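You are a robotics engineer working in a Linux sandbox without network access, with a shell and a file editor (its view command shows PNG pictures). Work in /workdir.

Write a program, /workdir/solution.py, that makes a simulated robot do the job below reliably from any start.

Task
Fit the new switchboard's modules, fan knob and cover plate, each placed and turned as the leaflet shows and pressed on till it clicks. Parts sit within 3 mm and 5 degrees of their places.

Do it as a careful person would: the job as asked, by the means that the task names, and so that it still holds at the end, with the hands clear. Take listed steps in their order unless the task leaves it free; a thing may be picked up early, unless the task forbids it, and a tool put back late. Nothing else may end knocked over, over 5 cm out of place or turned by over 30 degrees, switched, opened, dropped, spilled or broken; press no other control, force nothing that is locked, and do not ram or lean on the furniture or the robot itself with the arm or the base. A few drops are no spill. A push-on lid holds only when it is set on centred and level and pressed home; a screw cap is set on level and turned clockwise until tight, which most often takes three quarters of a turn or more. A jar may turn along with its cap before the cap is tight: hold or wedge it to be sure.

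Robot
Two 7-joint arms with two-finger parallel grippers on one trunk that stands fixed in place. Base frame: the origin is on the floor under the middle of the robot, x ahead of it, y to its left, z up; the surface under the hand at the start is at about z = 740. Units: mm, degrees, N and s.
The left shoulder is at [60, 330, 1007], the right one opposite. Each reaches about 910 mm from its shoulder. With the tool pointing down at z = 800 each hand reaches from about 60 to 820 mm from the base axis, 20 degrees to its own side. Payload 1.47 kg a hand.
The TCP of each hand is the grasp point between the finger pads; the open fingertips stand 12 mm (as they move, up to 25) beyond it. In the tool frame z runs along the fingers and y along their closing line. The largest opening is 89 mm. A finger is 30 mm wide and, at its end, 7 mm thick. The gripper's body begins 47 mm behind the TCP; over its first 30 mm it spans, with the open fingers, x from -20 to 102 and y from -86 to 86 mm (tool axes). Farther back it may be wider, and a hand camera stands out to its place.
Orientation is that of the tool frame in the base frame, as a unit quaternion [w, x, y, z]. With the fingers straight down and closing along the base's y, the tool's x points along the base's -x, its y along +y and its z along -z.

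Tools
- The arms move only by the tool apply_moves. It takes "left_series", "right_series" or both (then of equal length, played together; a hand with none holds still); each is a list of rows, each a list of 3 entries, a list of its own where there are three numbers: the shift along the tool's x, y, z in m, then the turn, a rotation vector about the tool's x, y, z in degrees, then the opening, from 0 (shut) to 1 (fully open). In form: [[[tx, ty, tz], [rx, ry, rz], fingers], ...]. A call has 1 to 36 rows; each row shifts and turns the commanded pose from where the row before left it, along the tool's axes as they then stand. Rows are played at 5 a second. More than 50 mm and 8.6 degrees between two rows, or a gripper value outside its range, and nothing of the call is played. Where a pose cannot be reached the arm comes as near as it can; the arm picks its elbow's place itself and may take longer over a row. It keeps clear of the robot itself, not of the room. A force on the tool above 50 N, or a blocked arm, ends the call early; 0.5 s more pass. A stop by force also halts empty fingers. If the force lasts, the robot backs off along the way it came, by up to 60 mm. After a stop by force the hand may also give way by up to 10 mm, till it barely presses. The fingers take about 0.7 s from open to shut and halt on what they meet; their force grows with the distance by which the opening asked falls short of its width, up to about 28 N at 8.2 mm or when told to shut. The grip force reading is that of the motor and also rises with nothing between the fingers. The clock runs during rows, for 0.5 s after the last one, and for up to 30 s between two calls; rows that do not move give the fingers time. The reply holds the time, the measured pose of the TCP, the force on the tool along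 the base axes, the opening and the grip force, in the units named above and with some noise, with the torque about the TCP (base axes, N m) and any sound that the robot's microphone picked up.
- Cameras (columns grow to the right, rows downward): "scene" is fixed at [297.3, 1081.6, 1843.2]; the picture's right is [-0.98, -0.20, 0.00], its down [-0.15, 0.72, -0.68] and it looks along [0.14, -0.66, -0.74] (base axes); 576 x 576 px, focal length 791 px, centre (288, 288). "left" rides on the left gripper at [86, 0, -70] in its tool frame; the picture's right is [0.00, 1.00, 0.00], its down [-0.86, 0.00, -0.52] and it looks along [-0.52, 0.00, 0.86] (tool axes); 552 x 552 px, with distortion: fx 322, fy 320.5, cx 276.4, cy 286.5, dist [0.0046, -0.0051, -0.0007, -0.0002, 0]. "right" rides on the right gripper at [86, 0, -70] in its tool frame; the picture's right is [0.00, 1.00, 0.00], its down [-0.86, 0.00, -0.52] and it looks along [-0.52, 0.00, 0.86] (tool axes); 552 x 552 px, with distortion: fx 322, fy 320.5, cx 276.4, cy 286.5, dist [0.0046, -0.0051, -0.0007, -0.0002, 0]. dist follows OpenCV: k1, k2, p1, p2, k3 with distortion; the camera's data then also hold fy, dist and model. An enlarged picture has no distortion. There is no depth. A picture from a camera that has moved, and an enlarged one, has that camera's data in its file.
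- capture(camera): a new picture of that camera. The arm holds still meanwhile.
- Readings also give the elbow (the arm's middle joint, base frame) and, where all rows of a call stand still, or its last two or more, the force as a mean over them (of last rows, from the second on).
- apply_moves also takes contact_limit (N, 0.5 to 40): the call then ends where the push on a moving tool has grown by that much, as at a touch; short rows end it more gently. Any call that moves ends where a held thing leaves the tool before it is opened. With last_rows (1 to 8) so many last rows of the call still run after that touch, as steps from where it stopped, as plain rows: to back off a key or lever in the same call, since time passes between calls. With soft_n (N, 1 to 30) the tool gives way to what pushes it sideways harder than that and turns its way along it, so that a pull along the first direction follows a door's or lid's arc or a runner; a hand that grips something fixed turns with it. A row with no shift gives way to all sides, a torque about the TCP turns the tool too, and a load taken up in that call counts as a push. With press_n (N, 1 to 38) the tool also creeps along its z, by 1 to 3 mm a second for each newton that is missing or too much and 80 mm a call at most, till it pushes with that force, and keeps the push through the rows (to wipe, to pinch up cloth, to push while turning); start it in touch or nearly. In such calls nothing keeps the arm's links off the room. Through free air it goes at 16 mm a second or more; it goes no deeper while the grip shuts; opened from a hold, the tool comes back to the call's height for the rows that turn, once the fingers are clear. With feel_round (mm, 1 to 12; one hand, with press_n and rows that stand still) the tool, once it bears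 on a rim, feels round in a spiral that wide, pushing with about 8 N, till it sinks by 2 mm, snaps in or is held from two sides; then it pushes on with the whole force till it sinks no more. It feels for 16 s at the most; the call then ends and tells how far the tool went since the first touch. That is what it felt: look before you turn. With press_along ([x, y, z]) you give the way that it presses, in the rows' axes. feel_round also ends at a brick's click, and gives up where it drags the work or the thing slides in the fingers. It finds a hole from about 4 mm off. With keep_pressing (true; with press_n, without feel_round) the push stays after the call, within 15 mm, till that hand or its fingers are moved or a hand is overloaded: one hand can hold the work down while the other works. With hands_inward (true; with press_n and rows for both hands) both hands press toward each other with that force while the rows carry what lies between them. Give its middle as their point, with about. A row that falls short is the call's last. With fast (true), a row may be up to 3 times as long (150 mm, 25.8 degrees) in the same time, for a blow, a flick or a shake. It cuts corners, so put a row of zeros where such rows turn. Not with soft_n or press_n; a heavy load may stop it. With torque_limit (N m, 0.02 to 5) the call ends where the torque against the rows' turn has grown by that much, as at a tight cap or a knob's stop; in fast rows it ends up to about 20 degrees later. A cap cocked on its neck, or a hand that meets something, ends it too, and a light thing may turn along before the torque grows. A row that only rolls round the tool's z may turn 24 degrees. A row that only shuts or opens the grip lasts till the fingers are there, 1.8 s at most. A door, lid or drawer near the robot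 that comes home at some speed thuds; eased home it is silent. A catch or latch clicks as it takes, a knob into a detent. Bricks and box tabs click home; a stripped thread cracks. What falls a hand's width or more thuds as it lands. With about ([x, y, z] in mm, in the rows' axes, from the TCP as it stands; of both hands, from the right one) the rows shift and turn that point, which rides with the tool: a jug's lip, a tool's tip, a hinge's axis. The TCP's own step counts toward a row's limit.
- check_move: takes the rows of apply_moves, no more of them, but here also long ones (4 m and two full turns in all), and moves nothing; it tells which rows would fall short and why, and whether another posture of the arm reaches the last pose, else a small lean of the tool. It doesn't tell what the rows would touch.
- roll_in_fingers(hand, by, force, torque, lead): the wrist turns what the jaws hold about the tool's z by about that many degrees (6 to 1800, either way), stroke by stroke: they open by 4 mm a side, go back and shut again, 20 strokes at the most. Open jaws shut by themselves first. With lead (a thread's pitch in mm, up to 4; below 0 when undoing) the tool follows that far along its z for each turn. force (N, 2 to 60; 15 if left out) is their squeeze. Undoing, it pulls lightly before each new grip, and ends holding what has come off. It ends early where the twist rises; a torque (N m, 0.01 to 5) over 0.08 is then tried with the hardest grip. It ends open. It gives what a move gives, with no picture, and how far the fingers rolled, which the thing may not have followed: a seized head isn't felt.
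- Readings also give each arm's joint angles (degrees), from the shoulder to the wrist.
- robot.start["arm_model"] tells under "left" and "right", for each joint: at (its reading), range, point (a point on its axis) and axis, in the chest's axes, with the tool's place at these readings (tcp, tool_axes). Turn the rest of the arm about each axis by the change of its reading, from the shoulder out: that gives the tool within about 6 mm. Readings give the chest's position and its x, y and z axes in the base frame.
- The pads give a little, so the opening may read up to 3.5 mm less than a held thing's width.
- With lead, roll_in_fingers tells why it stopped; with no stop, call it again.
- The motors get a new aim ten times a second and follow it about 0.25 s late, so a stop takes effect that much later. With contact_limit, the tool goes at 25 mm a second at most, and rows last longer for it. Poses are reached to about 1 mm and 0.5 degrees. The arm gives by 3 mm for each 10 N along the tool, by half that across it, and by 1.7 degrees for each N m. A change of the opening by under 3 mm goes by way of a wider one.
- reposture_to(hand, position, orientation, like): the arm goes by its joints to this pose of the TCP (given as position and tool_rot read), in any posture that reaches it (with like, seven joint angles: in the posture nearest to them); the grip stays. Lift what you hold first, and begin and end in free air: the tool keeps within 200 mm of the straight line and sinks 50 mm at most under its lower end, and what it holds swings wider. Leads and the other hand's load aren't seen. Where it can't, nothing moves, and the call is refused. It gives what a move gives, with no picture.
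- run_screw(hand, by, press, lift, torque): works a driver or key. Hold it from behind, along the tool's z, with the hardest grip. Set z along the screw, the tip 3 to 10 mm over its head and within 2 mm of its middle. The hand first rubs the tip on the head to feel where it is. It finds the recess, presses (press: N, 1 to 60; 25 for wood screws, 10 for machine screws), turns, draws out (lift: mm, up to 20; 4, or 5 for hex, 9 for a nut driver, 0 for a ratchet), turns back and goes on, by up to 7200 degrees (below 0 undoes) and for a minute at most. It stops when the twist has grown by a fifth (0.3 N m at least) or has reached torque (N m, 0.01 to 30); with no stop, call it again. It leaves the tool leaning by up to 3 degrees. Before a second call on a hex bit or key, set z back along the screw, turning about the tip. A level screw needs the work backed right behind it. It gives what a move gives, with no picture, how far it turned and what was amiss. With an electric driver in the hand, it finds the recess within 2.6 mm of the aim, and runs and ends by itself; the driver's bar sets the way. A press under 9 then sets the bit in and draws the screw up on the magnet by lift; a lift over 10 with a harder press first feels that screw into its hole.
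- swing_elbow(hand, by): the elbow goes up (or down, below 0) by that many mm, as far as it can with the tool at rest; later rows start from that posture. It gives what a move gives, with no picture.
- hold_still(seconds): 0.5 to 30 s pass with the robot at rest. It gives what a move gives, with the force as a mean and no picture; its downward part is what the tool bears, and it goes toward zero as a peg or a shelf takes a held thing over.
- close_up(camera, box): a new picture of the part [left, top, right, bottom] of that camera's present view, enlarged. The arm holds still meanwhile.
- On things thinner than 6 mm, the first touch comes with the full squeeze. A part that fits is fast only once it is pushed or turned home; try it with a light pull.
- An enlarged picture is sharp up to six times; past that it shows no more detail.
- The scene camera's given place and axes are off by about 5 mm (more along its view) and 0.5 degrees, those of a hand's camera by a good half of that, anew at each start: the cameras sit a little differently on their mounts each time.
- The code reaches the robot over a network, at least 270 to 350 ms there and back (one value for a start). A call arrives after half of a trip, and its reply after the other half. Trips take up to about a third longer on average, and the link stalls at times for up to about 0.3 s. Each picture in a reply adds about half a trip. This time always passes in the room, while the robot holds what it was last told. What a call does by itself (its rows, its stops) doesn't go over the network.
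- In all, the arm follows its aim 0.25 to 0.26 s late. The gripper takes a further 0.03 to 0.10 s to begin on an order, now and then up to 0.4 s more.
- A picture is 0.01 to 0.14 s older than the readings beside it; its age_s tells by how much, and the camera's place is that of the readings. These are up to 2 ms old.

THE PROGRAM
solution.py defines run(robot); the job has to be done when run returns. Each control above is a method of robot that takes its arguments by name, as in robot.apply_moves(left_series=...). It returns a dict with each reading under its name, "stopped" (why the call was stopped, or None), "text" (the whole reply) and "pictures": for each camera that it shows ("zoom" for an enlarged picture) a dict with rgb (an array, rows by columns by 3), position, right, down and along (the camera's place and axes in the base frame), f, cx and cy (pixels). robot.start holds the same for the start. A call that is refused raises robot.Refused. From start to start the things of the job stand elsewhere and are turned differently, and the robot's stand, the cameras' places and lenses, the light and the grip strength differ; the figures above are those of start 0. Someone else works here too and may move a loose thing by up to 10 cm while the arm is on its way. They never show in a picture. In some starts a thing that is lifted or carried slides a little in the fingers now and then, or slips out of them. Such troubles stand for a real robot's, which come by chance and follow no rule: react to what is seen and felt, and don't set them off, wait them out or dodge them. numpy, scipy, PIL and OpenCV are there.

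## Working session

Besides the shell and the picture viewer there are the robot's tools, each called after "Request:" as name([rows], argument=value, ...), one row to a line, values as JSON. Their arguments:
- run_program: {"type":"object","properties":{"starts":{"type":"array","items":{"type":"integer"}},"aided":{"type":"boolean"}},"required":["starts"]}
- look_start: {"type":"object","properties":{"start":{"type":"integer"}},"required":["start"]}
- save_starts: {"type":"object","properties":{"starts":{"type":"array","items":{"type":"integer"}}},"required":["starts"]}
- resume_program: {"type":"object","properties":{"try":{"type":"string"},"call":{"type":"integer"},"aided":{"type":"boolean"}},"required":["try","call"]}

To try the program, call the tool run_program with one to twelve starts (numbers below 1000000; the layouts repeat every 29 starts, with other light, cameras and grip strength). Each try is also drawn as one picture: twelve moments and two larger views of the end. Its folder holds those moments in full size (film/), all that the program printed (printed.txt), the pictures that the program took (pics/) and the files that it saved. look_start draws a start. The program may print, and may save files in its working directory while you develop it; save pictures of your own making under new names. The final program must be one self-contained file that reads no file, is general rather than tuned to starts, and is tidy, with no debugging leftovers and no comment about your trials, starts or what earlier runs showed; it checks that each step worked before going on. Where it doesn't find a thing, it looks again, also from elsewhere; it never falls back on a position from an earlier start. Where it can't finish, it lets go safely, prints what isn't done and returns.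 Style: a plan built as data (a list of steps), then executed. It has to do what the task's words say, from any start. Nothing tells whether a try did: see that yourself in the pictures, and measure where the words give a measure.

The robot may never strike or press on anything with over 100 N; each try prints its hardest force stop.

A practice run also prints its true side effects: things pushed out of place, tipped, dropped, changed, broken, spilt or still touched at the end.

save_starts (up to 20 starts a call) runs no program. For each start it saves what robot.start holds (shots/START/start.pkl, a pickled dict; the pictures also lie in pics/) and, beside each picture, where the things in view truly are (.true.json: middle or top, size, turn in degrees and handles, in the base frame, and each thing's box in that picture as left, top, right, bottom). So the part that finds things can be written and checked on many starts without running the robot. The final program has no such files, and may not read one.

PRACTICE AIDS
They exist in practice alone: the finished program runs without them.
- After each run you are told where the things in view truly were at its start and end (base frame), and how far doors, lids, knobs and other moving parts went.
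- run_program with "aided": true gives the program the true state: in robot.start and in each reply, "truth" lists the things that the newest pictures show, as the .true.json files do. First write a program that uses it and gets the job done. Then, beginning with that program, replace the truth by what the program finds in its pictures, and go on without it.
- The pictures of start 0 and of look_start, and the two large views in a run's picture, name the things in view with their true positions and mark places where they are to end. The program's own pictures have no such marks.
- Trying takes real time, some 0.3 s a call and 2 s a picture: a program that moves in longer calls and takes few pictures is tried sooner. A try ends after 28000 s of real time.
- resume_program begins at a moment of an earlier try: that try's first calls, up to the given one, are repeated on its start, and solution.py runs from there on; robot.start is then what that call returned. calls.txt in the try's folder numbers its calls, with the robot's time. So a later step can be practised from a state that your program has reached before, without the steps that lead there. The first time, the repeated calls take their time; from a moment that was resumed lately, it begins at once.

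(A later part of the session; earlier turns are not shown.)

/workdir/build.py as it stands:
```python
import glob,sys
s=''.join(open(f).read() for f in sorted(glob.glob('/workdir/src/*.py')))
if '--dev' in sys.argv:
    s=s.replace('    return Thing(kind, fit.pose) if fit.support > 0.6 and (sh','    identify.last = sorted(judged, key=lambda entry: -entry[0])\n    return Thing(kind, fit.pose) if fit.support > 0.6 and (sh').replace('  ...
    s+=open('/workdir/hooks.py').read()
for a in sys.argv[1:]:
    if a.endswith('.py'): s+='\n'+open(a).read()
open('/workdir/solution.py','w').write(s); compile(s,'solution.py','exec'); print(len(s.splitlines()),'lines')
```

View /workdir/runs/033_start5805/film.png

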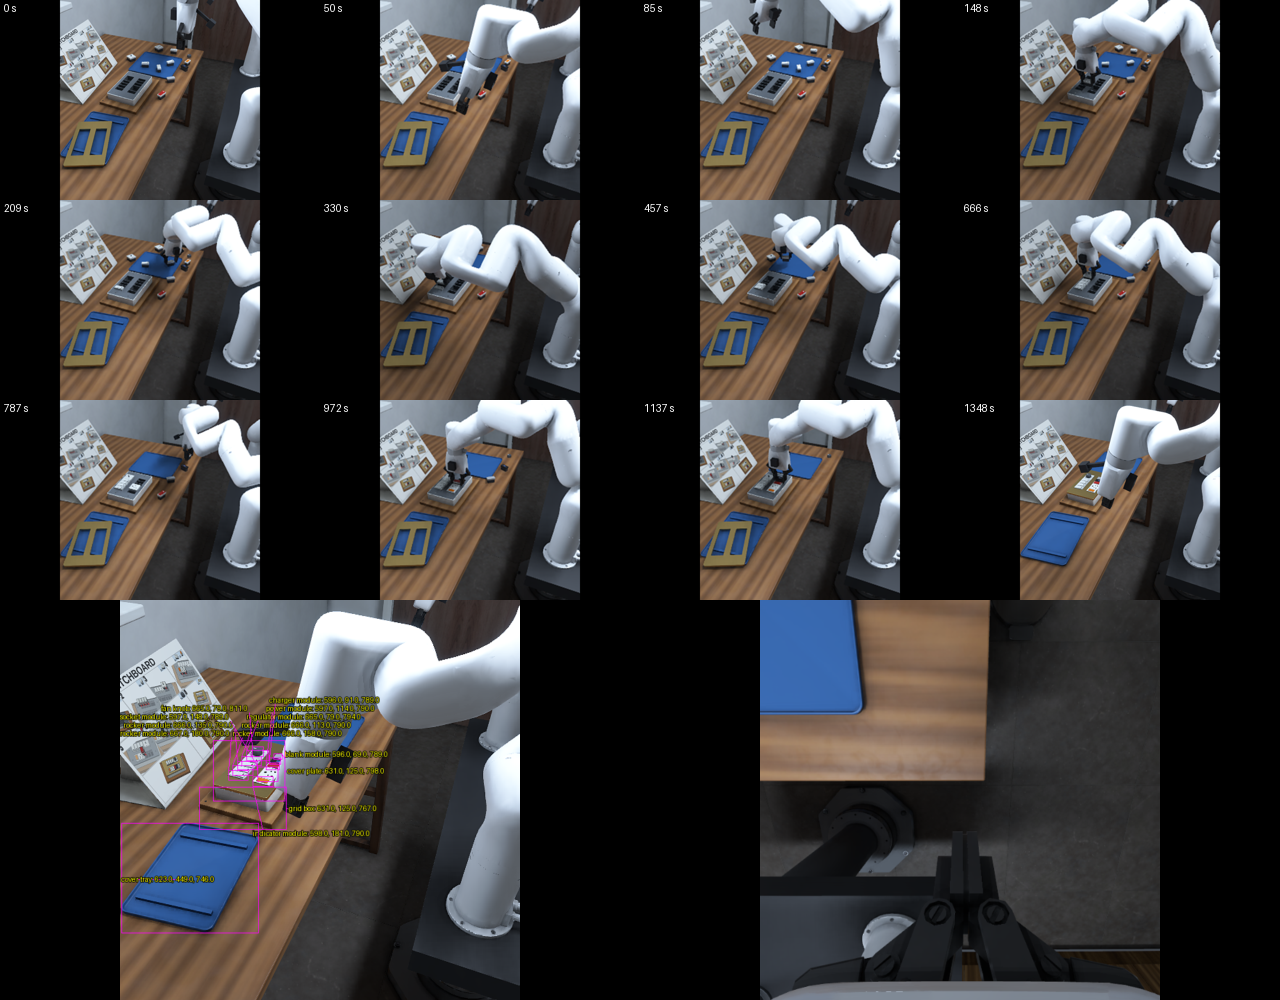

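```bash
cd /workdir && cat runs/033_start5805/printed.txt | head -30; ls runs/033_start5805; head -c 1500 runs/033_start5805/calls.txt; wc -l src/*.py; df -h /workdir | tail -1
```

```text
Trying again: the rocker does not go into its place.
Trying again: the rocker does not go into its place.
Trying again: the regulator does not go into its place.
Trying again: the indicator does not go into its place.
Trying again: the charger does not go into its place.
Trying again: the fingers missed the knob.
All parts are fitted.
calls.txt
film
film.png
pics
printed.txt
solution.py
1 0.2 s check_move
2 6.5 s apply_moves
3 6.8 s check_move
4 12.4 s apply_moves
5 12.7 s capture
6 14.2 s close_up
7 17.3 s check_move
8 18.9 s apply_moves
9 19.2 s capture
10 20.0 s close_up
11 23.1 s check_move
12 26.5 s apply_moves
13 26.8 s close_up
14 28.2 s check_move
15 33.9 s apply_moves
16 34.2 s close_up
17 35.4 s check_move
18 38.6 s apply_moves
19 38.9 s close_up
20 40.1 s check_move
21 42.8 s apply_moves
22 43.1 s close_up
23 44.3 s check_move
24 47.7 s apply_moves
25 49.3 s reposture_to
26 49.6 s check_move
27 54.1 s apply_moves
28 54.5 s close_up
29 55.6 s check_move
30 59.8 s apply_moves
31 60.1 s close_up
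32 61.2 s check_move
33 63.6 s apply_moves
34 63.9 s close_up
35 65.0 s check_move
36 68.2 s apply_moves
37 68.5 s close_up
38 69.7 s check_move
39 74.3 s apply_moves
40 79.4 s reposture_to
41 79.8 s check_move
42 83.7 s apply_moves
43 84.0 s capture
44 85.4 s close_up
45 87.2 s close_up
46 88.7 s close_up
47 90.2 s close_up
48 91.8 s close_up
49 93.2 s close_up
50 94.8 s check_move
51 98.2 s apply_moves
52 98.5 s capture
53 99.5 s close_up
54 100.2 s check_move
55 102.0 s apply_moves
56 102.3 s check_move
57 104.9 s apply_moves
58 105.2 s capture
59 105.8 s close_up
60 107.4 s close_up
61 109.4 s close_up
62 111.2 s close_up
63 113.1 s close_up
64 115.2 s close_up
65 117.0 s check_move
66 119.3 s apply_moves
67 119.6 s capture
68 120.2 s close_up
69 122.4 s check_move
70 125.2 s apply_moves
71 125.5 s check_move
72 125.8 s check_move
73 130.4 s apply_moves
7   85 src/a_head.py
  143 src/b_shapes.py
  277 src/c_vision.py
  200 src/d_hand.py
  154 src/e_bench.py
  260 src/f_finding.py
  201 src/g_planning.py
  528 src/h_job.py
 1848 total
/dev/vda        252G  3.3G   78G   4% /
```

```bash
cd /workdir && cat src/h_job.py
```

```text
# ---------------------------------------------------------------- the job

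# From where the table is looked over: the hand, and the point at which it looks.
SURVEY = [("left", (720, 50)), ("left", (640, 420)), ("right", (740, -300)), ("right", (560, -60)),
          ("right", (540, -400)), ("left", (520, 150)), ("left", (760, 250)), ("right", (780, -80))]
# Where a part's mouth is felt for: along the hand's heading, and along its closing line.
SEARCH = [(0.3, 0), (1.5, 0), (-0.9, 0), (0.3, 1.2), (0.3, -1.2), (2.7, 0), (-2.1, 0)]
SEATED = 5.0   # a part that has clicked is never felt higher above its seat than this
ATTEMPTS = 18


class Job:
    def __init__(self, robot):
        self.robot, self.bench, self.sounds = robot, Bench(), Counter()
        self.hands = {side: Hand(robot, side, self.sounds) for side in ("left", "right")}
        self.tried, self.doubts = [], []
        self.grip = self.load = None

    # ---- going about

    def make_room_for(self, hand):
        for other in self.hands.values():
            if other is not hand:
                self.park(other)

    def travel(self, hand, aim):
        """Brings a hand to an aim, with the other one out of its way. False if there is no way."""
        self.make_room_for(hand)
        hand.parked = False
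        return self.go(hand, aim)

    def go(self, hand, aim):
        loaded = self.grip is not None and self.grip.hand is hand
        points = self.grip.points() if loaded else hand_points(round(max(hand.gap, hand.opening)))
        for _ in range(3):
            waypoints = route(hand, hand.aim, aim, points, self.bench.obstacles(without=self.load),
                              self.bench.over_table if loaded else lambda aim: True)
            if waypoints is None or not hand.can_follow(waypoints):
                return False
            if hand.move(*waypoints, step=26 if loaded else 44):
                return True
            if hand.reply["stopped"]:
                if loaded:
                    self.check_load()
                self.rise(hand, 30)
                raise Trouble(f"the {hand.side} hand was stopped on its way: {hand.reply['stopped']}")
        return False

    def park(self, hand):
        """Takes a hand out of the way, and its arm back to an easy posture."""
        places = [(x, hand.shoulder[1] * aside, z, 0, 15)
                  for x, aside, z in ((380, 1.4, 1020), (440, 1.2, 1060), (480, 1.4, 980))]
        for _ in range(2):
            if hand.parked:
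                return
            hand.parked = any(self.go(hand, hand.unwound(place)) for place in places)
            if not hand.parked:
                self.rise(hand, 150)
            if hand.strain > 35 and hand.aim[2] > self.bench.table + 180:
                hand.unwind()
        if not hand.parked:
            raise Trouble(f"the {hand.side} hand finds no way aside")

    def stand_back(self, strain=0):
        """Parks the hands whose arms are strained by at least this much."""
        for hand in self.hands.values():
            if hand.strain >= strain:
                with contextlib.suppress(Trouble, self.robot.Refused):
                    self.park(hand)

    def rise(self, hand, by):
        """Straight up, as far as the arm reaches."""
        heights = [height for height in np.linspace(by, 0, 6)[:-1] if hand.spare_reach(raised(hand.aim, height)) > 2]
        if heights:
            hand.move(raised(hand.aim, heights[0]))

    def view(self, hand, point, distance):
        if self.grip is None:
            hand.opening = FULL_OPENING
        return any(self.travel(hand, aim)
                   for aim in viewpoints(hand, point, distance, self.bench.obstacles(without=self.load)))

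    def views_of(self, hand, point, radius):
        """Enlarged pictures of a point, from directions as different as they can be."""
        hand.opening = FULL_OPENING
        options, taken = list(viewpoints(hand, point, 230, self.bench.obstacles(), range(-75, 76, 25), (5, 20, 35, 50))), []
        while options:
            novelty = [min([apart(tool_pose(aim), other)[1] for other in taken] or [abs(hand.twist(aim))])
                       for aim in options]
            if self.travel(hand, options.pop(int(np.argmax(novelty)))):
                taken.append(hand.measured)
                yield hand.look_at(point, radius)

    def pictures_of(self, point, radius):
        """Three pictures of a point from different sides, without the known loose things."""
        self.stand_back(strain=85)
        views = (self.views_of(hand, point, radius) for hand in self.nearest_hands(point))
        pictures = list(itertools.islice(itertools.chain.from_iterable(views), 3))
        for picture, thing in itertools.product(pictures, self.bench.things):
            picture.blank_out(placed(KINDS[thing.kind].bulk, thing.pose), margin=0)
        return pictures

    def nearest_hands(self, point):
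        return sorted(self.hands.values(), key=lambda hand: np.linalg.norm(hand.shoulder - point))

    # ---- looking

    def get_ready(self):
        """Finds the box and the leaflet, calibrates both cameras on the box, and finds the parts."""
        bench = self.bench
        bench.box = None
        for side, point in SURVEY:
            hand = self.hands[side]
            if (bench.box is None or bench.leaflet is None) and self.view(hand, np.r_[point, bench.table], 420):
                picture = hand.look()
                if bench.leaflet is None:
                    bench.leaflet = find_leaflet(picture, bench.table)
                if bench.box is None:
                    self.find_box(hand, picture, np.r_[620, 60, bench.table + BOX_HEIGHT], 300, range(0, 180, 8))
        if bench.box is None:
            raise Trouble("the box is nowhere to be seen")
        self.find_box_again(self.hands["left"])   # only a view of the whole box tells which side is its TOP
        for hand in self.hands.values():
            self.calibrate(hand)
        self.survey(SURVEY[:3], lambda: False)
        self.survey(SURVEY[3:], lambda: not bench.missing())
        self.look_closer(bench.box[:3, 3])
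        return True

    def find_box(self, hand, picture, near, within, yaws):
        bench = self.bench
        guess = spot_box(picture, bench.done, near, within, yaws)
        if guess is not None:
            fit = fit_box(hand.look_at(guess[:3, 3], 150), bench.done, guess, 10, (0, 180), 8, self.load_solids(picture))
            if fit.support > 0.6:
                bench.box = levelled(fit.pose)
                return True
        return False

    def find_box_again(self, hand):
        near, yaws = self.bench.box[:3, 3], yaw_of(self.bench.box) + span(48, 8)
        for offset in ((0, 0, 0), (-80, 60, 0), (40, -80, 0)):
            if self.view(hand, near + offset, 340) and self.find_box(hand, hand.look(), near, 140, yaws):
                return
        if self.grip is not None:   # the load may hide it
            self.free_hand()
            self.find_box_again(hand)
        raise Trouble("the box is not where it was")

    def check_box(self, hand):
        """Takes the box's exact pose from where the hand is. False if the box or the hand has gone elsewhere."""
        picture, before = hand.look(), self.bench.box
        fit = fit_box(picture, self.bench.done, before, 6, hidden_by=self.load_solids(picture))
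        if fit.support < 0.65 or apart(fit.pose, before)[0] > 8:
            self.find_box_again(hand)
            return False
        self.bench.box = levelled(fit.pose)
        return True

    def load_solids(self, picture):
        return [] if self.grip is None else placed(KINDS[self.grip.kind].bulk, picture.hand_pose @ self.grip.held)

    def calibrate(self, hand):
        bench = self.bench
        for _ in range(3):
            views = []
            for picture in itertools.islice(self.views_of(hand, bench.box[:3, 3], 115), 4):
                fit = fit_box(picture, bench.done, bench.box, 8, depth=8)
                if fit.support < 0.8:
                    break
                views.append((picture, fit.pose))
            if len(views) >= 3:
                bench.box = calibrate(hand, views)
                if hand is self.hands["left"]:
                    bench.table = bench.box[2, 3] - BOX_HEIGHT
                return
            self.find_box_again(hand)
        raise Trouble(f"the {hand.side} camera could not be calibrated")

    def survey(self, views, enough):
        for side, point in views:
            if enough():
                return
            if self.view(self.hands[side], np.r_[point, self.bench.table], 420):
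                self.look_over(self.hands[side])

    def look_over(self, hand):
        """Brings what is known of the loose things in view up to date."""
        bench, picture = self.bench, hand.look()
        bench.map_ground(picture)
        bench.things = [thing for thing in bench.things if still_there(picture, thing)]
        for height in (bench.table + TRAY_RIM, bench.box[2, 3] + 10):
            if "cover" in bench.missing():
                guess = spot_cover(picture, picture.onto_plane(carry(picture.pose, (0, -20, 100)), height), 320)
                cover = None if guess is None else fit_cover(hand.look_at(guess[:3, 3], 160), guess)
                bench.things += [cover] if cover else []
        passed_over = []
        while len(passed_over) < 16 and (spot := odd_spot(picture, bench, passed_over)) is not None:
            passed_over.append(spot)
            thing = identify(hand.look_at(spot + (0, 0, 20), 62), spot, 18)
            if thing:
                bench.add(thing)
            else:
                self.doubts.append(spot)

    def look_closer(self, near):
        """Looks from several sides for missing parts: where something unknown was seen, and then on the box."""
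        bench, spots, self.doubts = self.bench, sorted(self.doubts, key=lambda spot: np.linalg.norm(spot - near)), []
        while spots and (kinds := [kind for kind in bench.missing() if kind in PARTS]):
            spot = spots[0]
            spots = [other for other in spots if np.linalg.norm(other - spot) > 15]
            pictures = self.pictures_of(spot + (0, 0, 15), 75)
            floors = (bench.table, bench.table + BASE_HEIGHT) if abs(bench.off_base(spot)) < 20 else (spot[2],)
            guesses = (guess for z in floors for guess in likeliest(pictures, kinds, ANY_WAY, [np.r_[spot[:2], z]], 22, 16))
            if pictures and (thing := examine(pictures, list(guesses))):
                bench.add(thing)
        step = PLAN[len(bench.done)]
        radius = 130 if step.kind in PARTS else 180
        if step.kind in bench.missing() and (pictures := self.pictures_of(bench.box[:3, 3], radius)):
            if thing := find_in_mouth(pictures, step, bench) or find_on_box(pictures, step.kind, bench):
                bench.add(thing)

    def look_for(self, thing):
        """Looks round the place where a thing went missing."""
        bench = self.bench
        bench.things = [other for other in bench.things if other is not thing]
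        for hand in self.nearest_hands(thing.middle):
            if bench.on_box(thing.middle) and thing.kind != "cover" and self.view(hand, bench.box[:3, 3], 340):
                self.check_box(hand)
            if self.view(hand, np.r_[thing.middle[:2], bench.table], 380):
                self.look_over(hand)
                break
        self.look_closer(thing.middle)

    def things_for(self, step):
        """The loose things that may be this step's part. One that lies on the box is in the way, and goes first."""
        def found():
            return [thing for thing in bench.things if thing.kind == step.kind]

        bench = self.bench
        for _ in range(2):
            if not found():
                surplus = Counter(thing.kind for thing in bench.things) - bench.wanted()
                bench.things = [thing for thing in bench.things if thing.kind not in surplus]
                self.survey(SURVEY, lambda: not bench.missing())
                self.look_closer(bench.box[:3, 3])
        if not found():
            raise Failure(f"no {step.kind} is to be seen")
        return [thing for thing in found() if bench.on_box(thing.middle)] or found()

    # ---- handling

    def choose(self, step, things):
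        """A thing, a grip on it, the pose to bring it to, and whether that is its seat; untried grips first."""
        self.stand_back(strain=85)
        for again in (False, True):
            for thing, grip, at, is_seat in ways_to_carry(list(self.hands.values()), things, step, self.bench):
                pick = grip.aim_for(thing.pose)
                tried = any(np.allclose(pick, aim, atol=6) for aim in self.tried)
                if tried == again and self.practicable(thing, grip, at, is_seat):
                    self.tried.append(pick)
                    return thing, grip, at, is_seat
        self.look_for(things[0])
        for thing in self.bench.things:
            thing.astray |= thing.kind == step.kind
        raise Trouble(f"there is no way to carry the {step.kind}")

    def practicable(self, thing, grip, at, is_seat):
        """Has the arm a way to the thing, and on with it?"""
        hand, bench, pick, place = grip.hand, self.bench, grip.aim_for(thing.pose), grip.aim_for(at)
        there = route(hand, hand.aim, raised(pick, HOVER), hand_points(round(grip.width + SPARE_OPENING)), bench.obstacles())
        onward = there and route(hand, raised(pick, HOVER), raised(place, HOVER), grip.points(),
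                                 bench.obstacles(thing), bench.over_table)
        if not onward:
            return False
        self.make_room_for(hand)
        return hand.can_follow(there + [pick, raised(pick, HOVER)] + onward + [raised(place, 10 * is_seat)])

    def as_planned(self, hand, thing):
        """Takes a thing's exact pose from above it. False if it is another thing or lies otherwise than thought."""
        if thing.kind == "cover":
            seen = fit_cover(hand.look(), thing.pose)
        else:
            seen = identify(hand.look_at(thing.middle, 55), np.r_[thing.middle[:2], self.bench.floor(thing.middle)], 12)
        if seen is None:
            self.rise(hand, 40)
            self.look_for(thing)
            for other in self.bench.things:   # if it is still seen there from aside, it does not stand level
                other.astray |= other.kind in PARTS and math.dist(other.middle, thing.middle) < 8
            return False
        before, known_as = thing.pose, thing.kind
        turned = [seen.pose @ pose(yaw=turn) for turn in KINDS[seen.kind].turns]
        thing.kind, thing.pose = seen.kind, min(turned, key=lambda at: apart(at, before)[1])
        return thing.kind == known_as and np.less(apart(before, thing.pose), (7, 8)).all()

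    def take(self, thing, grip):
        """Picks a thing up. False if the plan has to be made anew."""
        hand = grip.hand
        hand.opening = grip.width + SPARE_OPENING
        if not self.travel(hand, raised(grip.aim_for(thing.pose), HOVER)):
            raise Trouble(f"the hand does not get to the {thing.kind}")
        if not (thing.astray or self.as_planned(hand, thing)):
            return False
        aim = grip.aim_for(thing.pose)
        if not hand.move(aim, step=4, touch=5) and hand.aim[2] > aim[2] + 2:
            self.rise(hand, HOVER)
            self.look_for(thing)
            raise Trouble(f"the fingers met something on the way down to the {thing.kind}")
        hand.open_to(0)
        if not (hand.holds(grip.width) or (thing.astray and hand.gap > 10)):
            hand.open_to(grip.width + SPARE_OPENING)
            self.rise(hand, HOVER)
            self.look_for(thing)
            raise Trouble(f"the fingers missed the {thing.kind}")
        missed = carry(inverse(hand.measured), thing.middle) - carry(grip.held, (0, 0, KINDS[thing.kind].waist))
        grip.held = pose(missed * (1, 0, 1)) @ grip.held
        self.grip, self.load = grip, thing
        hand.move(raised(aim, HOVER))
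        self.check_load()
        return True

    def check_load(self):
        hand, thing = self.grip.hand, self.load
        if hand.holds(self.grip.width):
            return
        if hand.gap > 10:
            self.grip.width, thing.astray = hand.gap, thing.kind != "cover"
            raise Trouble(f"the {thing.kind} has turned in the fingers")
        self.grip = self.load = None
        thing.pose = pose(hand.aim[:3])
        self.rise(hand, 40)
        self.look_for(thing)
        raise Trouble(f"the {thing.kind} slipped from the fingers")

    def bring_over(self, aim):
        arrived = self.travel(self.grip.hand, raised(aim, HOVER))
        self.check_load()
        if not arrived:
            raise Trouble(f"the {self.grip.kind} cannot be brought to its place")

    def release(self, at):
        hand, thing = self.grip.hand, self.load
        hand.open_to(self.grip.width + RELEASE)
        thing.pose, thing.astray, self.grip, self.load = at, False, None, None
        self.rise(hand, 30)

    def set_down(self, at):
        hand, thing, aim = self.grip.hand, self.load, self.grip.aim_for(at)
        self.bring_over(aim)
        if hand.move(raised(aim, 16), step=5, touch=4):
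            hand.move(raised(aim, -2), step=2, touch=3)
        self.release(at)
        if at[2, 2] < 0.999:
            self.look_for(thing)

    def hover_over(self, in_box):
        """Brings the load over a pose in the box's frame. Returns that pose as it is seen from there."""
        for _ in range(3):
            self.bring_over(self.grip.aim_for(self.bench.box @ in_box))
            if self.check_box(self.grip.hand):
                return self.bench.box @ in_box
        raise Trouble("the box cannot be made out from above")

    def set_into(self, step, seat):
        """Sets the load into the mouth of its place and lets go of it."""
        bench, grip, hand = self.bench, self.grip, self.grip.hand
        in_box, most = inverse(bench.box) @ seat, KINDS[step.kind].let_go[1]
        for offset in SEARCH:
            seat = self.hover_over(in_box)
            aim, height = grip.aim_for(seat), release_height(grip, seat, bench.obstacles(without=self.load)) or most
            aim[:3] += carry(pose(yaw=aim[3]), (*offset, 0))
            if hand.move(raised(aim, most + 13), step=5, touch=4):
                hand.settle()
                for force in (4, 7):
                    hand.move(raised(aim, height), step=2, touch=force)
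                    if hand.measured[2, 3] - aim[2] < max(height + 3, -step.place[2] - 3.5):
                        if step.kind == "cover":   # it hangs over the modules, which do not guide it yet
                            hand.settle()
                        self.check_load()
                        return self.release(seat)
                    if hand.measured[2, 3] - aim[2] > BODY + 5:   # it stands on a neighbour
                        break
            hand.move(raised(aim, HOVER), step=15)
        raise Trouble(f"the {step.kind} does not go into its place")

    def point_knob(self, step, thing):
        """Turns the knob on its shaft till it points the right way."""
        seat = self.bench.seats(step)[0]
        ways = [(cost + apart(tool_pose(grip.aim_for(seat)), grip.hand.measured)[1] / 15 + 2 * grip.hand.parked, grip)
                for cost, grip in grips(list(self.hands.values()), Thing("knob", seat), self.bench.obstacles())]
        for _, grip in sorted(ways, key=lambda way: way[0])[:8]:
            hand = grip.hand
            hand.opening = grip.width + SPARE_OPENING
            if not self.travel(hand, raised(grip.aim_for(seat), 36)):
                continue
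            seen = find_in_mouth([hand.look_at(thing.middle, 45)], step, self.bench)
            if seen is None:
                self.look_for(thing)
                break
            askew = wrap(yaw_of(seen.pose) - yaw_of(seat))
            if abs(askew) < 1.5:
                return
            start, end = [grip.aim_for(pose(seen.pose[:3, 3], yaw_of(seat) + turn)) for turn in (np.clip(askew, -25, 25), 0)]
            if hand.move(raised(start, 25)) and hand.move(start, step=4, touch=4):
                hand.settle()
                hand.open_to(grip.width - 3)
                hand.move(end)
                hand.open_to(grip.width + RELEASE)
            self.rise(hand, 30)
        raise Trouble("the knob does not point the right way")

    def press(self, step, thing, forces):
        """Presses a step's part with these forces till it clicks. Returns how far above its seat it then is."""
        bench, snaps = self.bench, self.sounds["snap"]
        ways = ways_to_press(list(self.hands.values()), step, bench, bench.obstacles(without=thing))
        for _, hand, aim, opening in ways[:8]:
            hand.opening = opening
            if self.travel(hand, raised(aim, 26)):
                break
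        else:
            raise Trouble(f"there is no way to press the {step.kind}")
        hand.open_to(opening)
        for number, force in enumerate(forces):
            hand.move(raised(aim, -2 - force), step=min(force / 3, 2), touch=force)
            if step.kind == "cover" and self.sounds["snap"] == snaps and hand.measured[2, 3] - aim[2] > 2.5:
                hand.feel_round(4, force)
            above = hand.measured[2, 3] - aim[2]
            if (self.sounds["snap"] > snaps and above < SEATED) or (number and above > KINDS[step.kind].let_go[1] + 2):
                break
        hand.move(raised(hand.aim, 50))
        return above

    def secure(self, near):
        """If a fitted part was heard to pop out, presses the likely ones till it clicks again: wide ones, close by."""
        wide = ("socket", "regulator")
        for step in sorted(self.bench.done, key=lambda step: math.dist(step.place, near.place) - 50 * (step.kind in wide)):
            if self.sounds["pop"] > 0:
                snaps = self.sounds["snap"]
                with contextlib.suppress(Trouble):
                    self.press(step, step, KINDS[step.kind].presses[:2])
                self.sounds["pop"] -= self.sounds["snap"] - snaps
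                self.sounds["snap"] = snaps
        if self.sounds.pop("pop", 0) > 0:
            print("A part may be loose: one was heard to pop out, and none clicked when pressed again.")

    def press_home(self, step, thing):
        if step.kind == "knob" and not self.sounds["snap"]:
            self.point_knob(step, thing)
        self.secure(step)
        if self.press(step, thing, KINDS[step.kind].presses) > SEATED or not self.sounds["snap"]:
            self.look_for(thing)
            raise Trouble(f"the {step.kind} did not click home")
        self.bench.things.remove(thing)
        self.bench.done.append(step)
        self.secure(step)
        del self.sounds["snap"]

    def free_hand(self):
        """Sets down what is still held: where it was taken from if it stood well there, or else on a free spot."""
        if self.grip is None:
            return
        grip, thing = self.grip, self.load
        stood_well = thing.kind == "cover" or not (thing.astray or self.bench.on_box(thing.middle))
        elsewhere = (at for lie in SET_DOWNS
                     for _, at in ways_to_set_down([(0, grip)], thing, self.bench, lie, lambda at: 0))
        for at in itertools.chain([thing.pose] * stood_well, itertools.islice(elsewhere, 12)):
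            try:
                return self.set_down(at)
            except Trouble:
                if self.grip is None:
                    return
        raise Failure(f"there is no place to set the {thing.kind} down")

    # ---- seeing it through

    def advance(self, step):
        """Does the next thing that a step needs, as things now lie. True once its part has clicked home."""
        things = self.things_for(step)
        if thing := self.bench.in_mouth(step):
            self.press_home(step, thing)
            return True
        thing, grip, at, is_seat = self.choose(step, things)
        if self.take(thing, grip):
            if is_seat:
                self.set_into(step, at)
            else:
                self.set_down(at)
        return False

    def keep_trying(self, attempt, times, complaint):
        """Repeats an attempt till it returns True, and clears the hands after each trouble."""
        for _ in range(times):
            try:
                if attempt():
                    return
            except (Trouble, self.robot.Refused) as trouble:
                print(f"Trying again: {trouble}.")
                self.free_hand()
                self.stand_back()
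        raise Failure(complaint)

    def prepare(self):
        self.keep_trying(self.get_ready, 3, "the box could not be made out")

    def carry_out(self, step):
        self.tried = []
        self.keep_trying(lambda: self.advance(step), ATTEMPTS, f"the {step.kind} could not be fitted")

    def withdraw(self):
        """Lowers what is still held till it stands, lets go, and takes the hands out of the way."""
        if self.grip is not None:
            hand = self.grip.hand
            hand.move(raised(hand.aim, self.bench.table - hand.aim[2]), step=5, touch=3)
            self.release(hand.measured @ self.grip.held)
        self.stand_back()


def run(robot):
    job = Job(robot)
    try:
        job.prepare()
        for step in PLAN:
            job.carry_out(step)
    except (Trouble, Failure, robot.Refused) as trouble:
        print(f"Stopped: {trouble}.")
    job.withdraw()
    left = [step.kind for step in PLAN if step not in job.bench.done]
    print("Not fitted: " + ", ".join(left) + "." if left else "All parts are fitted.")
```

```bash
cd /workdir && cat hooks.py && cat lg && cat src/a_head.py && cat src/d_hand.py
```

```text
# ======== dev hooks
import pickle,time,traceback
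np.set_printoptions(suppress=True,precision=1,linewidth=200)
_S=dict(n=0,t=0,calls=0,truth=None,depth=0,pics=0)
def sounds(reply): return " ".join(line for line in reply["text"].splitlines() if line.startswith("heard"))
def _log(*a): print('%3d %6.1f'%(_S['calls'],_S['t']),*a,flush=True)
def _pp(M): return None if M is None else '%s y%.1f t%.1f'%(M[:3,3].round(1),yaw_of(M),math.degrees(math.acos(min(1,M[2,2]))))
def _wrap(owner,name,after=None,before=None):
    f=owner[name] if isinstance(owner,dict) else getattr(owner,name)
    def g(*a,**k):
        if before: before(*a,**k)
        r=f(*a,**k)
        if after: after(r,*a,**k)
        return r
    if isinstance(owner,dict): owner[name]=g
    else: setattr(owner,name,g)
def _pic(r,h,d):
    _S['pics']+=1; r.n=_S['pics']
    dd=dict(d); dd['rgb']=cv2.imencode('.jpg',d['rgb'],[1,97,cv2.IMWRITE_JPEG_SAMPLING_FACTOR,cv2.IMWRITE_JPEG_SAMPLING_FACTOR_444])[1]
    pickle.dump(dict(data=dd,hand=r.hand_pose,mount=h.mount,tint=np.ones(3) if h.tint is None else h.tint,gap=h.gap,side=h.side,truth=_S['truth'],call=_S['calls']),open('p%03d.pkl'%r.n,'wb'))
_wrap(Hand,'picture',_pic)
def _tr(kind,M):
    T=[t for t in _S['truth'] or [] if kind in t['name'] and 'tray' not in t['name']]
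    if not T or M is None: return ''
    t=min(T,key=lambda t:np.linalg.norm(t['centre']-M[:3,3])); c=carry(M,(0,0,t['size'][2]/2 if kind!='grid' else -27))
    return ' | err %s y%.1f tilt%s'%((c-t['centre']).round(1),wrap(yaw_of(M)-t['yaw']),t['tilt'])
def _keep(name,pic,**k): pickle.dump(k,open('a%03d_%s.pkl'%(pic.n,name),'wb'))
G=globals()
def _id(r,p,spot,within,*a,**k):
    _keep('identify',p,spot=spot,within=within,result=r and (r.kind,r.pose)); w,sh,f,kd=identify_.last[0] if hasattr(identify_,'last') else identify.last[0]
    _log('  identify p%d'%p.n,spot.round(),r and r.kind,_pp(f.pose),'%s w%d sh%.2f sup%.2f'%(kd,w,sh,f.support),_tr(kd,f.pose))
identify_=identify
_wrap(G,'identify',_id)
_wrap(G,'fit_cover',lambda r,p,at:(_keep('cover',p,at=at),_log('  cover p%d'%p.n,_pp(r and r.pose),_tr('cover',r and r.pose))))
_wrap(G,'fit_box',lambda r,p,done,at,*a,**k:(_keep('box',p,at=at,done=len(done),result=r.pose,hidden=[(s.corners) for s in k.get('hidden_by',())]),_log('  box p%d'%p.n,_pp(r.pose),'sup%.2f'%r.support,_tr('grid',r.pose))))
_wrap(G,'find_leaflet',lambda r,p,t:_log('  leaflet p%d'%p.n,_pp(r)))
_wrap(G,'calibrate',lambda r,h,v:_log('  cal',h.side,h.mount.round(2).tolist(),_pp(r)))
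_wrap(Job,'check_box',lambda r,j,h:j.grip and _log('  inhand',_tr(j.grip.kind,h.measured@j.grip.held)))
_wrap(Hand,'settle',lambda r,h:_log('   settled',h.measured[:3,3]-h.aim[:3]))
def _ex(r,P,g):
    w,sh,f,kd=examine.last[0]; _log('  examine',[p.n for p in P],r and r.kind,_pp(f.pose),'%s w%d sh%.2f sup%.2f'%(kd,w,sh,f.support),_tr(kd,f.pose))
_wrap(G,'examine',_ex)
_wrap(G,'find_in_mouth',lambda r,P,s,b:_log('  in mouth',[p.n for p in P],r and _pp(inverse(b.seats(s)[0])@r.pose),r and _tr(r.kind,r.pose)))
_wrap(Job,'look_for',before=lambda j,t:_log('  LOOK FOR',t.kind,t.middle))
_wrap(Job,'press_home',before=lambda j,s,t:_log('  press',s.kind))
def _state(j,*s):
    b=j.bench; pickle.dump(dict(box=b.box,leaflet=b.leaflet,table=b.table,things=[(t.kind,t.pose) for t in b.things],trays=b.trays,done=len(b.done),edge=b.edge,maps=cv2.imencode('.png',b.wood+2*b.blue)[1],aims={k:h.aim for k,h in j.hands.items()}),open('s%04d.pkl'%_S['calls'],'wb'))
_wrap(Job,'choose',before=_state)
_wrap(Job,'carry_out',before=lambda j,s:_log('STEP',len(j.bench.done),s.kind))
_wrap(Job,'choose',lambda r,j,*s:_log(' plan',r[0].kind,_pp(r[0].pose),r[1].hand.side,'w%d'%r[1].width,'pick',r[1].aim_for(r[0].pose).round(),'place',r[1].aim_for(r[2]).round(),'seat' if r[3] else 'RELAY','d%.0f'%(fingertip(r[1].width)-carry(r[1].held,(0,0,KINDS[r[1].kind].waist))[2]),np.round(r[1].hand.reply[r[1].hand.side+'_joint angles'])))
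_wrap(Hand,'unwind',lambda r,h:_log('   unwound',h.side,np.round(h.reply[h.side+'_joint angles'])),lambda h:_log('   wound',h.side,np.round(h.reply[h.side+'_joint angles'])))
def _mv(r,h,*w,**k):
    if k.get('touch') or not r:
        _log('   move',h.side[0],'ok' if r else 'SHORT' if not h.reply['stopped'] else 'stop','to',np.array(w[-1]),'off',h.aim_of(h.measured,w[-1][3])-w[-1],'F',np.array(h.reply[h.side+'_contact_force']),'gap',h.gap,sounds(h.reply),
             '' if r or k.get('touch') else [l for l in h.reply['text'].splitlines() if 'short' in l or 'stop' in l]+[h.reply[h.side+'_joint angles']])
_wrap(Hand,'move',_mv)
_wrap(Hand,'open_to',lambda r,h,o:_log('   grip',round(o),'gap',h.gap,sounds(h.reply)))
_wrap(Hand,'can_follow',lambda r,h,w:r or _log('   cannot',h.side,np.array(w[-1]),_S.get('check','')[:260].replace('\n',' ')))
_wrap(G,'route',lambda r,h,a,b,*x:r or _log('   noroute',h.side,a,b))
_run=run
def _instrument(robot):
    for name in ('apply_moves','capture','close_up','check_move','reposture_to','swing_elbow','hold_still'):
        def after(r,*a,_n=name,**k):
            _S['calls']+=1; _S['t']=r.get('t',_S['t'])
            if r.get('truth'): _S['truth']=r['truth']
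            if _n=='check_move': _S['check']=r['text'][r['text'].find('short'):]
            if sounds(r): _log('   SOUND',sounds(r))
        _wrap(robot,name,after)
def run(robot):
    _instrument(robot); t0=time.time()
    try: _run(robot)
    except Exception: traceback.print_exc(file=__import__('sys').stdout)
    print(('.'*999+'\n')*3,end=''); print('real %.0f s, cpu %.0f s, %d pictures'%(time.time()-t0,time.process_time(),_S['pics']))
_wrap(Hand,'feel_round',lambda r,h,w,f:_log('   FEEL',h.measured[:3,3],[l for l in h.reply['text'].splitlines() if not l.startswith(('left','right','chest','t:','truth'))][:4]))
_wrap(Job,'press',lambda r,j,s,t,f:_log('   pressed',s.kind,'above %.1f'%r,dict(j.sounds)))
#!/bin/bash
# lg RUN_startS fromcall tocall
awk -v a=${2:-0} -v b=${3:-99999} '{ if ($1+0>0 && $2 ~ /^[0-9]+\.[0-9]$/) c=$1+0; if (c>=a && c<=b && $0 !~ /^\.\.\.\./) print }' $(ls -d /workdir/runs/$1 2>/dev/null || ls -d /workdir/runs/$1* | head -1)/printed.txt | sed -e 's/  */ /g' -e 's/\[ /[/g' | cut -c1-${4:-200}
"""Fits the switchboard's modules, fan knob and cover plate as the leaflet shows.

The hand cameras are calibrated on the box, and every thing is found by matching its shape to the
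pictures. Each part is gripped by its face, set into the mouth of its place, let go, and only then
pressed home with the fingertips: a part that clicks while it is gripped can lever others out.
Lengths are in mm and angles in degrees; a pose is a 4 x 4 matrix in the base frame.
"""
import contextlib
import copy
import functools
import itertools
import math
import re
from collections import Counter
from dataclasses import dataclass

import cv2
import numpy as np
from scipy.ndimage import map_coordinates
from scipy.optimize import least_squares
from scipy.spatial import ConvexHull
from scipy.spatial.transform import Rotation


class Trouble(Exception):
    """A step did not go as planned, but can be tried again."""


class Failure(Exception):
    """The job cannot be finished."""


# ---------------------------------------------------------------- poses

def pose(position=(0, 0, 0), yaw=0.0, pitch=0.0, roll=0.0):
    (cy, sy), (cp, sp), (cr, sr) = [(math.cos(angle), math.sin(angle)) for angle in map(math.radians, (yaw, pitch, roll))]
    return np.array([[cy * cp, cy * sp * sr - sy * cr, cy * sp * cr + sy * sr, position[0]],
                     [sy * cp, sy * sp * sr + cy * cr, sy * sp * cr - cy * sr, position[1]],
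                     [-sp, cp * sr, cp * cr, position[2]],
                     [0, 0, 0, 1]])


def nudge(change):
    """The pose of a shift (first three numbers) and a rotation vector (last three)."""
    matrix = np.eye(4)
    matrix[:3, :3] = Rotation.from_rotvec(np.array(change[3:], float), degrees=True).as_matrix()
    matrix[:3, 3] = change[:3]
    return matrix


def inverse(matrix):
    return np.linalg.inv(matrix)


def carry(matrix, points):
    return np.asarray(points, float) @ matrix[:3, :3].T + matrix[:3, 3]


def yaw_of(matrix):
    return math.degrees(math.atan2(matrix[1, 0], matrix[0, 0]))


def wrap(angle):
    return (angle + 180) % 360 - 180


def heading_vector(angle):
    return np.array([math.cos(math.radians(angle)), math.sin(math.radians(angle)), 0.0])


def apart(a, b):
    """Distance and angle between two poses."""
    turn = Rotation.from_matrix(a[:3, :3].T @ b[:3, :3]).magnitude()
    return float(np.linalg.norm(a[:3, 3] - b[:3, 3])), math.degrees(turn)


def halfway(a, b):
    change = inverse(a) @ b
    return a @ nudge(np.r_[change[:3, 3], Rotation.from_matrix(change[:3, :3]).as_rotvec(degrees=True)] / 2)


def span(limit, step):
    return np.arange(-round(limit / step), round(limit / step) + 1) * step


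# ---------------------------------------------------------------- a hand
# An aim is (x, y, z, heading, lean): the camera's side of the hand faces the heading, and the fingers
# lean toward it about their closing line.

FULL_OPENING, ARM_LENGTH, WRIST_BACK, WRIST_ASIDE = 88.7, 648.8, 247.0, 76.0
PALM = block(64, 124, -70, -46)
EASY_POSTURE = [0, -30, 0, 135, 0, 60, 0]


def tool_pose(aim):
    return pose(aim[:3], aim[3], -aim[4], 180)


def raised(aim, by):
    return np.array(aim, float) + (0, 0, by, 0, 0)


def fingertip(gap):
    """How far the fingertips stand beyond the TCP; they swing on links 55 mm long."""
    return math.sqrt(55 ** 2 - (35.5 - (FULL_OPENING - gap) / 2) ** 2) - 29.85


def finger_solids(gap):
    tip = fingertip(gap)
    return [block(31, thickness, tip - start - 30, tip - start, "dark", y=side * (gap + thickness) / 2)
            for side in (-1, 1) for start, thickness in ((0, 8), (22, 18), (50, 42))]


def between(start, end, step, turn):
    """The aims on the straight way from start to end, without start."""
    change = np.asarray(end, float) - start
    count = max(1, math.ceil(np.linalg.norm(change[:3]) / step), math.ceil(np.linalg.norm(change[3:]) / turn))
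    return [start + change * (n + 1) / count for n in range(count)]


class Hand:
    def __init__(self, robot, side, heard):
        """heard counts the sounds."""
        self.robot, self.side, self.heard, self.reply = robot, side, heard, robot.start
        model = robot.start["arm_model"][side]
        self.shoulder = np.add(model["point"][0], robot.start["chest position"])
        self.opening = min(self.gap, FULL_OPENING)
        self.mount, self.tint, self.camera_shifts = np.zeros(6), None, []
        self.commanded, self.parked = self.measured, False
        wound = -model["at"][6] * np.dot(model["axis"][6], np.array(model["tool_axes"])[2])
        self.aim = self.aim_of(self.commanded, self.bearing(self.commanded[:3, 3]) + wound)

    @property
    def gap(self):
        return self.reply[self.side + "_finger_gap"]

    @property
    def measured(self):
        w, x, y, z = self.reply[self.side + "_tool_rot"]
        matrix = pose(self.reply[self.side + "_position"])
        matrix[:3, :3] = Rotation.from_quat([x, y, z, w]).as_matrix()
        return matrix

    @property
    def strain(self):
        """How far the joints that roll stand from where the arm moves most freely."""
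        return abs(np.subtract(self.reply[self.side + "_joint angles"], EASY_POSTURE)[[0, 2, 4]]).max()

    @staticmethod
    def aim_of(matrix, near_heading):
        heading = math.degrees(math.atan2(matrix[0, 1], -matrix[1, 1]))
        lean = math.degrees(math.atan2(matrix[2, 0], -matrix[2, 2]))
        return np.r_[matrix[:3, 3], near_heading + wrap(heading - near_heading), lean]

    def bearing(self, point):
        return math.degrees(math.atan2(point[1] - self.shoulder[1], point[0] - self.shoulder[0]))

    def twist(self, aim):
        """How far the wrist is turned from the middle of its range."""
        return wrap(aim[3] - self.bearing(carry(tool_pose(aim), (0, 0, -WRIST_BACK))))

    def unwound(self, aim):
        """The same aim, with its heading counted the way that the wrist can turn."""
        aim = np.array(aim, float)
        aim[3] = self.bearing(carry(tool_pose(aim), (0, 0, -WRIST_BACK))) + self.twist(aim)
        return aim

    def spare_reach(self, aim):
        x, y, z = carry(inverse(tool_pose(aim)), self.shoulder)
        return ARM_LENGTH - math.hypot(z + WRIST_BACK, math.hypot(x, y) - WRIST_ASIDE)

    def comfortable(self, aim, spare):
        """Is the aim well within the arm's reach, not too close in, and away from the wrist's stop?"""
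        wrist = carry(tool_pose(aim), (0, 0, -WRIST_BACK))
        return self.spare_reach(aim) > spare and wrist[0] > 230 and abs(self.twist(aim)) < 150

    def rows(self, aims, sharpest=8.5):
        """What a row cannot turn is left for the next one."""
        rows, last = [], self.commanded
        for aim in aims:
            change = inverse(last) @ tool_pose(aim)
            turn = Rotation.from_matrix(change[:3, :3]).as_rotvec(degrees=True)
            turn *= sharpest / max(np.linalg.norm(turn), sharpest)
            last = last @ nudge(np.r_[change[:3, 3], turn])
            rows.append([(change[:3, 3] / 1000).tolist(), turn.tolist(), float(self.opening / FULL_OPENING)])
        return rows

    def can_follow(self, waypoints):
        """Asks the robot whether the arm gets through these aims."""
        aims = []
        for waypoint in waypoints:
            aims += between(aims[-1] if aims else self.aim, waypoint, 1000, 45)
        try:
            reply = self.listen(self.robot.check_move(**{self.side + "_series": self.rows(aims[:36], sharpest=180)}))
        except self.robot.Refused:
            return False
        return "would fall short" not in reply["text"]

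    def listen(self, reply):
        self.heard.update(re.findall("snap|pop", " ".join(re.findall("^heard.*", reply["text"], re.MULTILINE))))
        return reply

    def play(self, rows, **options):
        self.reply = self.listen(self.robot.apply_moves(**{self.side + "_series": rows}, **options))

    def move(self, *waypoints, step=44.0, touch=None):
        """Goes through the aims; with touch, only until it pushes with that force. True if it got there."""
        aims = []
        for waypoint in waypoints:
            aims += between(aims[-1] if aims else self.aim, waypoint, step, 6.8)
        for first in range(0, len(aims), 36):
            some = aims[first:first + 36]
            self.play(self.rows(some), **({"contact_limit": touch} if touch else {}))
            off, turned = apart(tool_pose(some[-1]), self.measured)
            if self.reply["stopped"] or off > 10 or turned > 3:
                self.take_stock()
                return False
            # Rows are relative, so their errors add up: the next move makes up for half of what is missed.
            self.aim, self.commanded = some[-1], halfway(tool_pose(some[-1]), self.measured)
        return True

    def feel_round(self, width, force):
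        """Bears down on what the fingertips touch, and rubs it round till it sinks."""
        down = self.commanded[:3, :3].T @ (0, 0, -1)
        self.play(self.rows([self.aim] * 3), press_n=force, press_along=down.tolist(), feel_round=width)
        self.take_stock()

    def settle(self):
        """Makes up for what the hand has missed its aim by, sideways."""
        for _ in range(2):
            if np.linalg.norm(self.measured[:2, 3] - self.aim[:2]) > 1.1:
                self.move(self.aim)

    def take_stock(self):
        """The hand's aim is where it stands."""
        self.commanded = self.measured
        self.aim = self.unwound(self.aim_of(self.commanded, 0))

    def unwind(self):
        with contextlib.suppress(self.robot.Refused):
            self.reply = self.listen(self.robot.reposture_to(
                hand=self.side, position=self.reply[self.side + "_position"],
                orientation=self.reply[self.side + "_tool_rot"], like=EASY_POSTURE))
            self.take_stock()

    def holds(self, width):
        return -4.5 < self.gap - width < 2

    def open_to(self, opening):
        self.opening = min(opening, FULL_OPENING)
        self.play([[[0, 0, 0], [0, 0, 0], float(self.opening / FULL_OPENING)]])

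    def picture(self, data):
        camera = pose(data["position"])
        camera[:3, :3] = Rotation.from_matrix(np.column_stack([data["right"], data["down"], data["along"]])).as_matrix()
        hand_pose = camera @ inverse(CAMERA_ON_TOOL)
        # The camera's place is finer than the TCP's reading, but is given with an offset of its own.
        if len(self.camera_shifts) < 6:
            self.camera_shifts.append(hand_pose[:3, 3] - self.measured[:3, 3])
        hand_pose[:3, 3] -= np.mean(self.camera_shifts, axis=0)
        tint = white_in(data["rgb"]) if self.tint is None else self.tint
        return Picture(data, hand_pose, self.mount, tint, placed(finger_solids(self.gap) + [PALM], hand_pose))

    def look(self):
        return self.picture(self.listen(self.robot.capture(camera=self.side))["pictures"][self.side])

    def view_from(self, matrix):
        """The camera's pose, with the tool at this pose."""
        return matrix @ CAMERA_ON_TOOL @ nudge(self.mount)

    def pixel_of(self, point, matrix):
        x, y, z = carry(inverse(self.view_from(matrix)), point)
        lens, z = self.robot.start["pictures"][self.side], max(z, 5)
        return np.array([lens["cx"] + lens["f"] * x / z, lens["cy"] + lens["f"] * y / z]), lens["f"] / z

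    def look_at(self, point, radius):
        """An enlarged picture of what lies within radius of a point."""
        size = self.robot.start["pictures"][self.side]["rgb"].shape[0]
        pixel, scale = self.pixel_of(point, self.measured)
        half = float(np.clip(radius * scale, size / 12, size / 2 - 1))
        u, v = np.clip(pixel, half, size - half).tolist()
        reply = self.listen(self.robot.close_up(camera=self.side, box=[u - half, v - half, u + half, v + half]))
        return self.picture(reply["pictures"]["zoom"])
```

```bash
cd /workdir && python3 build.py --dev
```

```text
1927 lines
```

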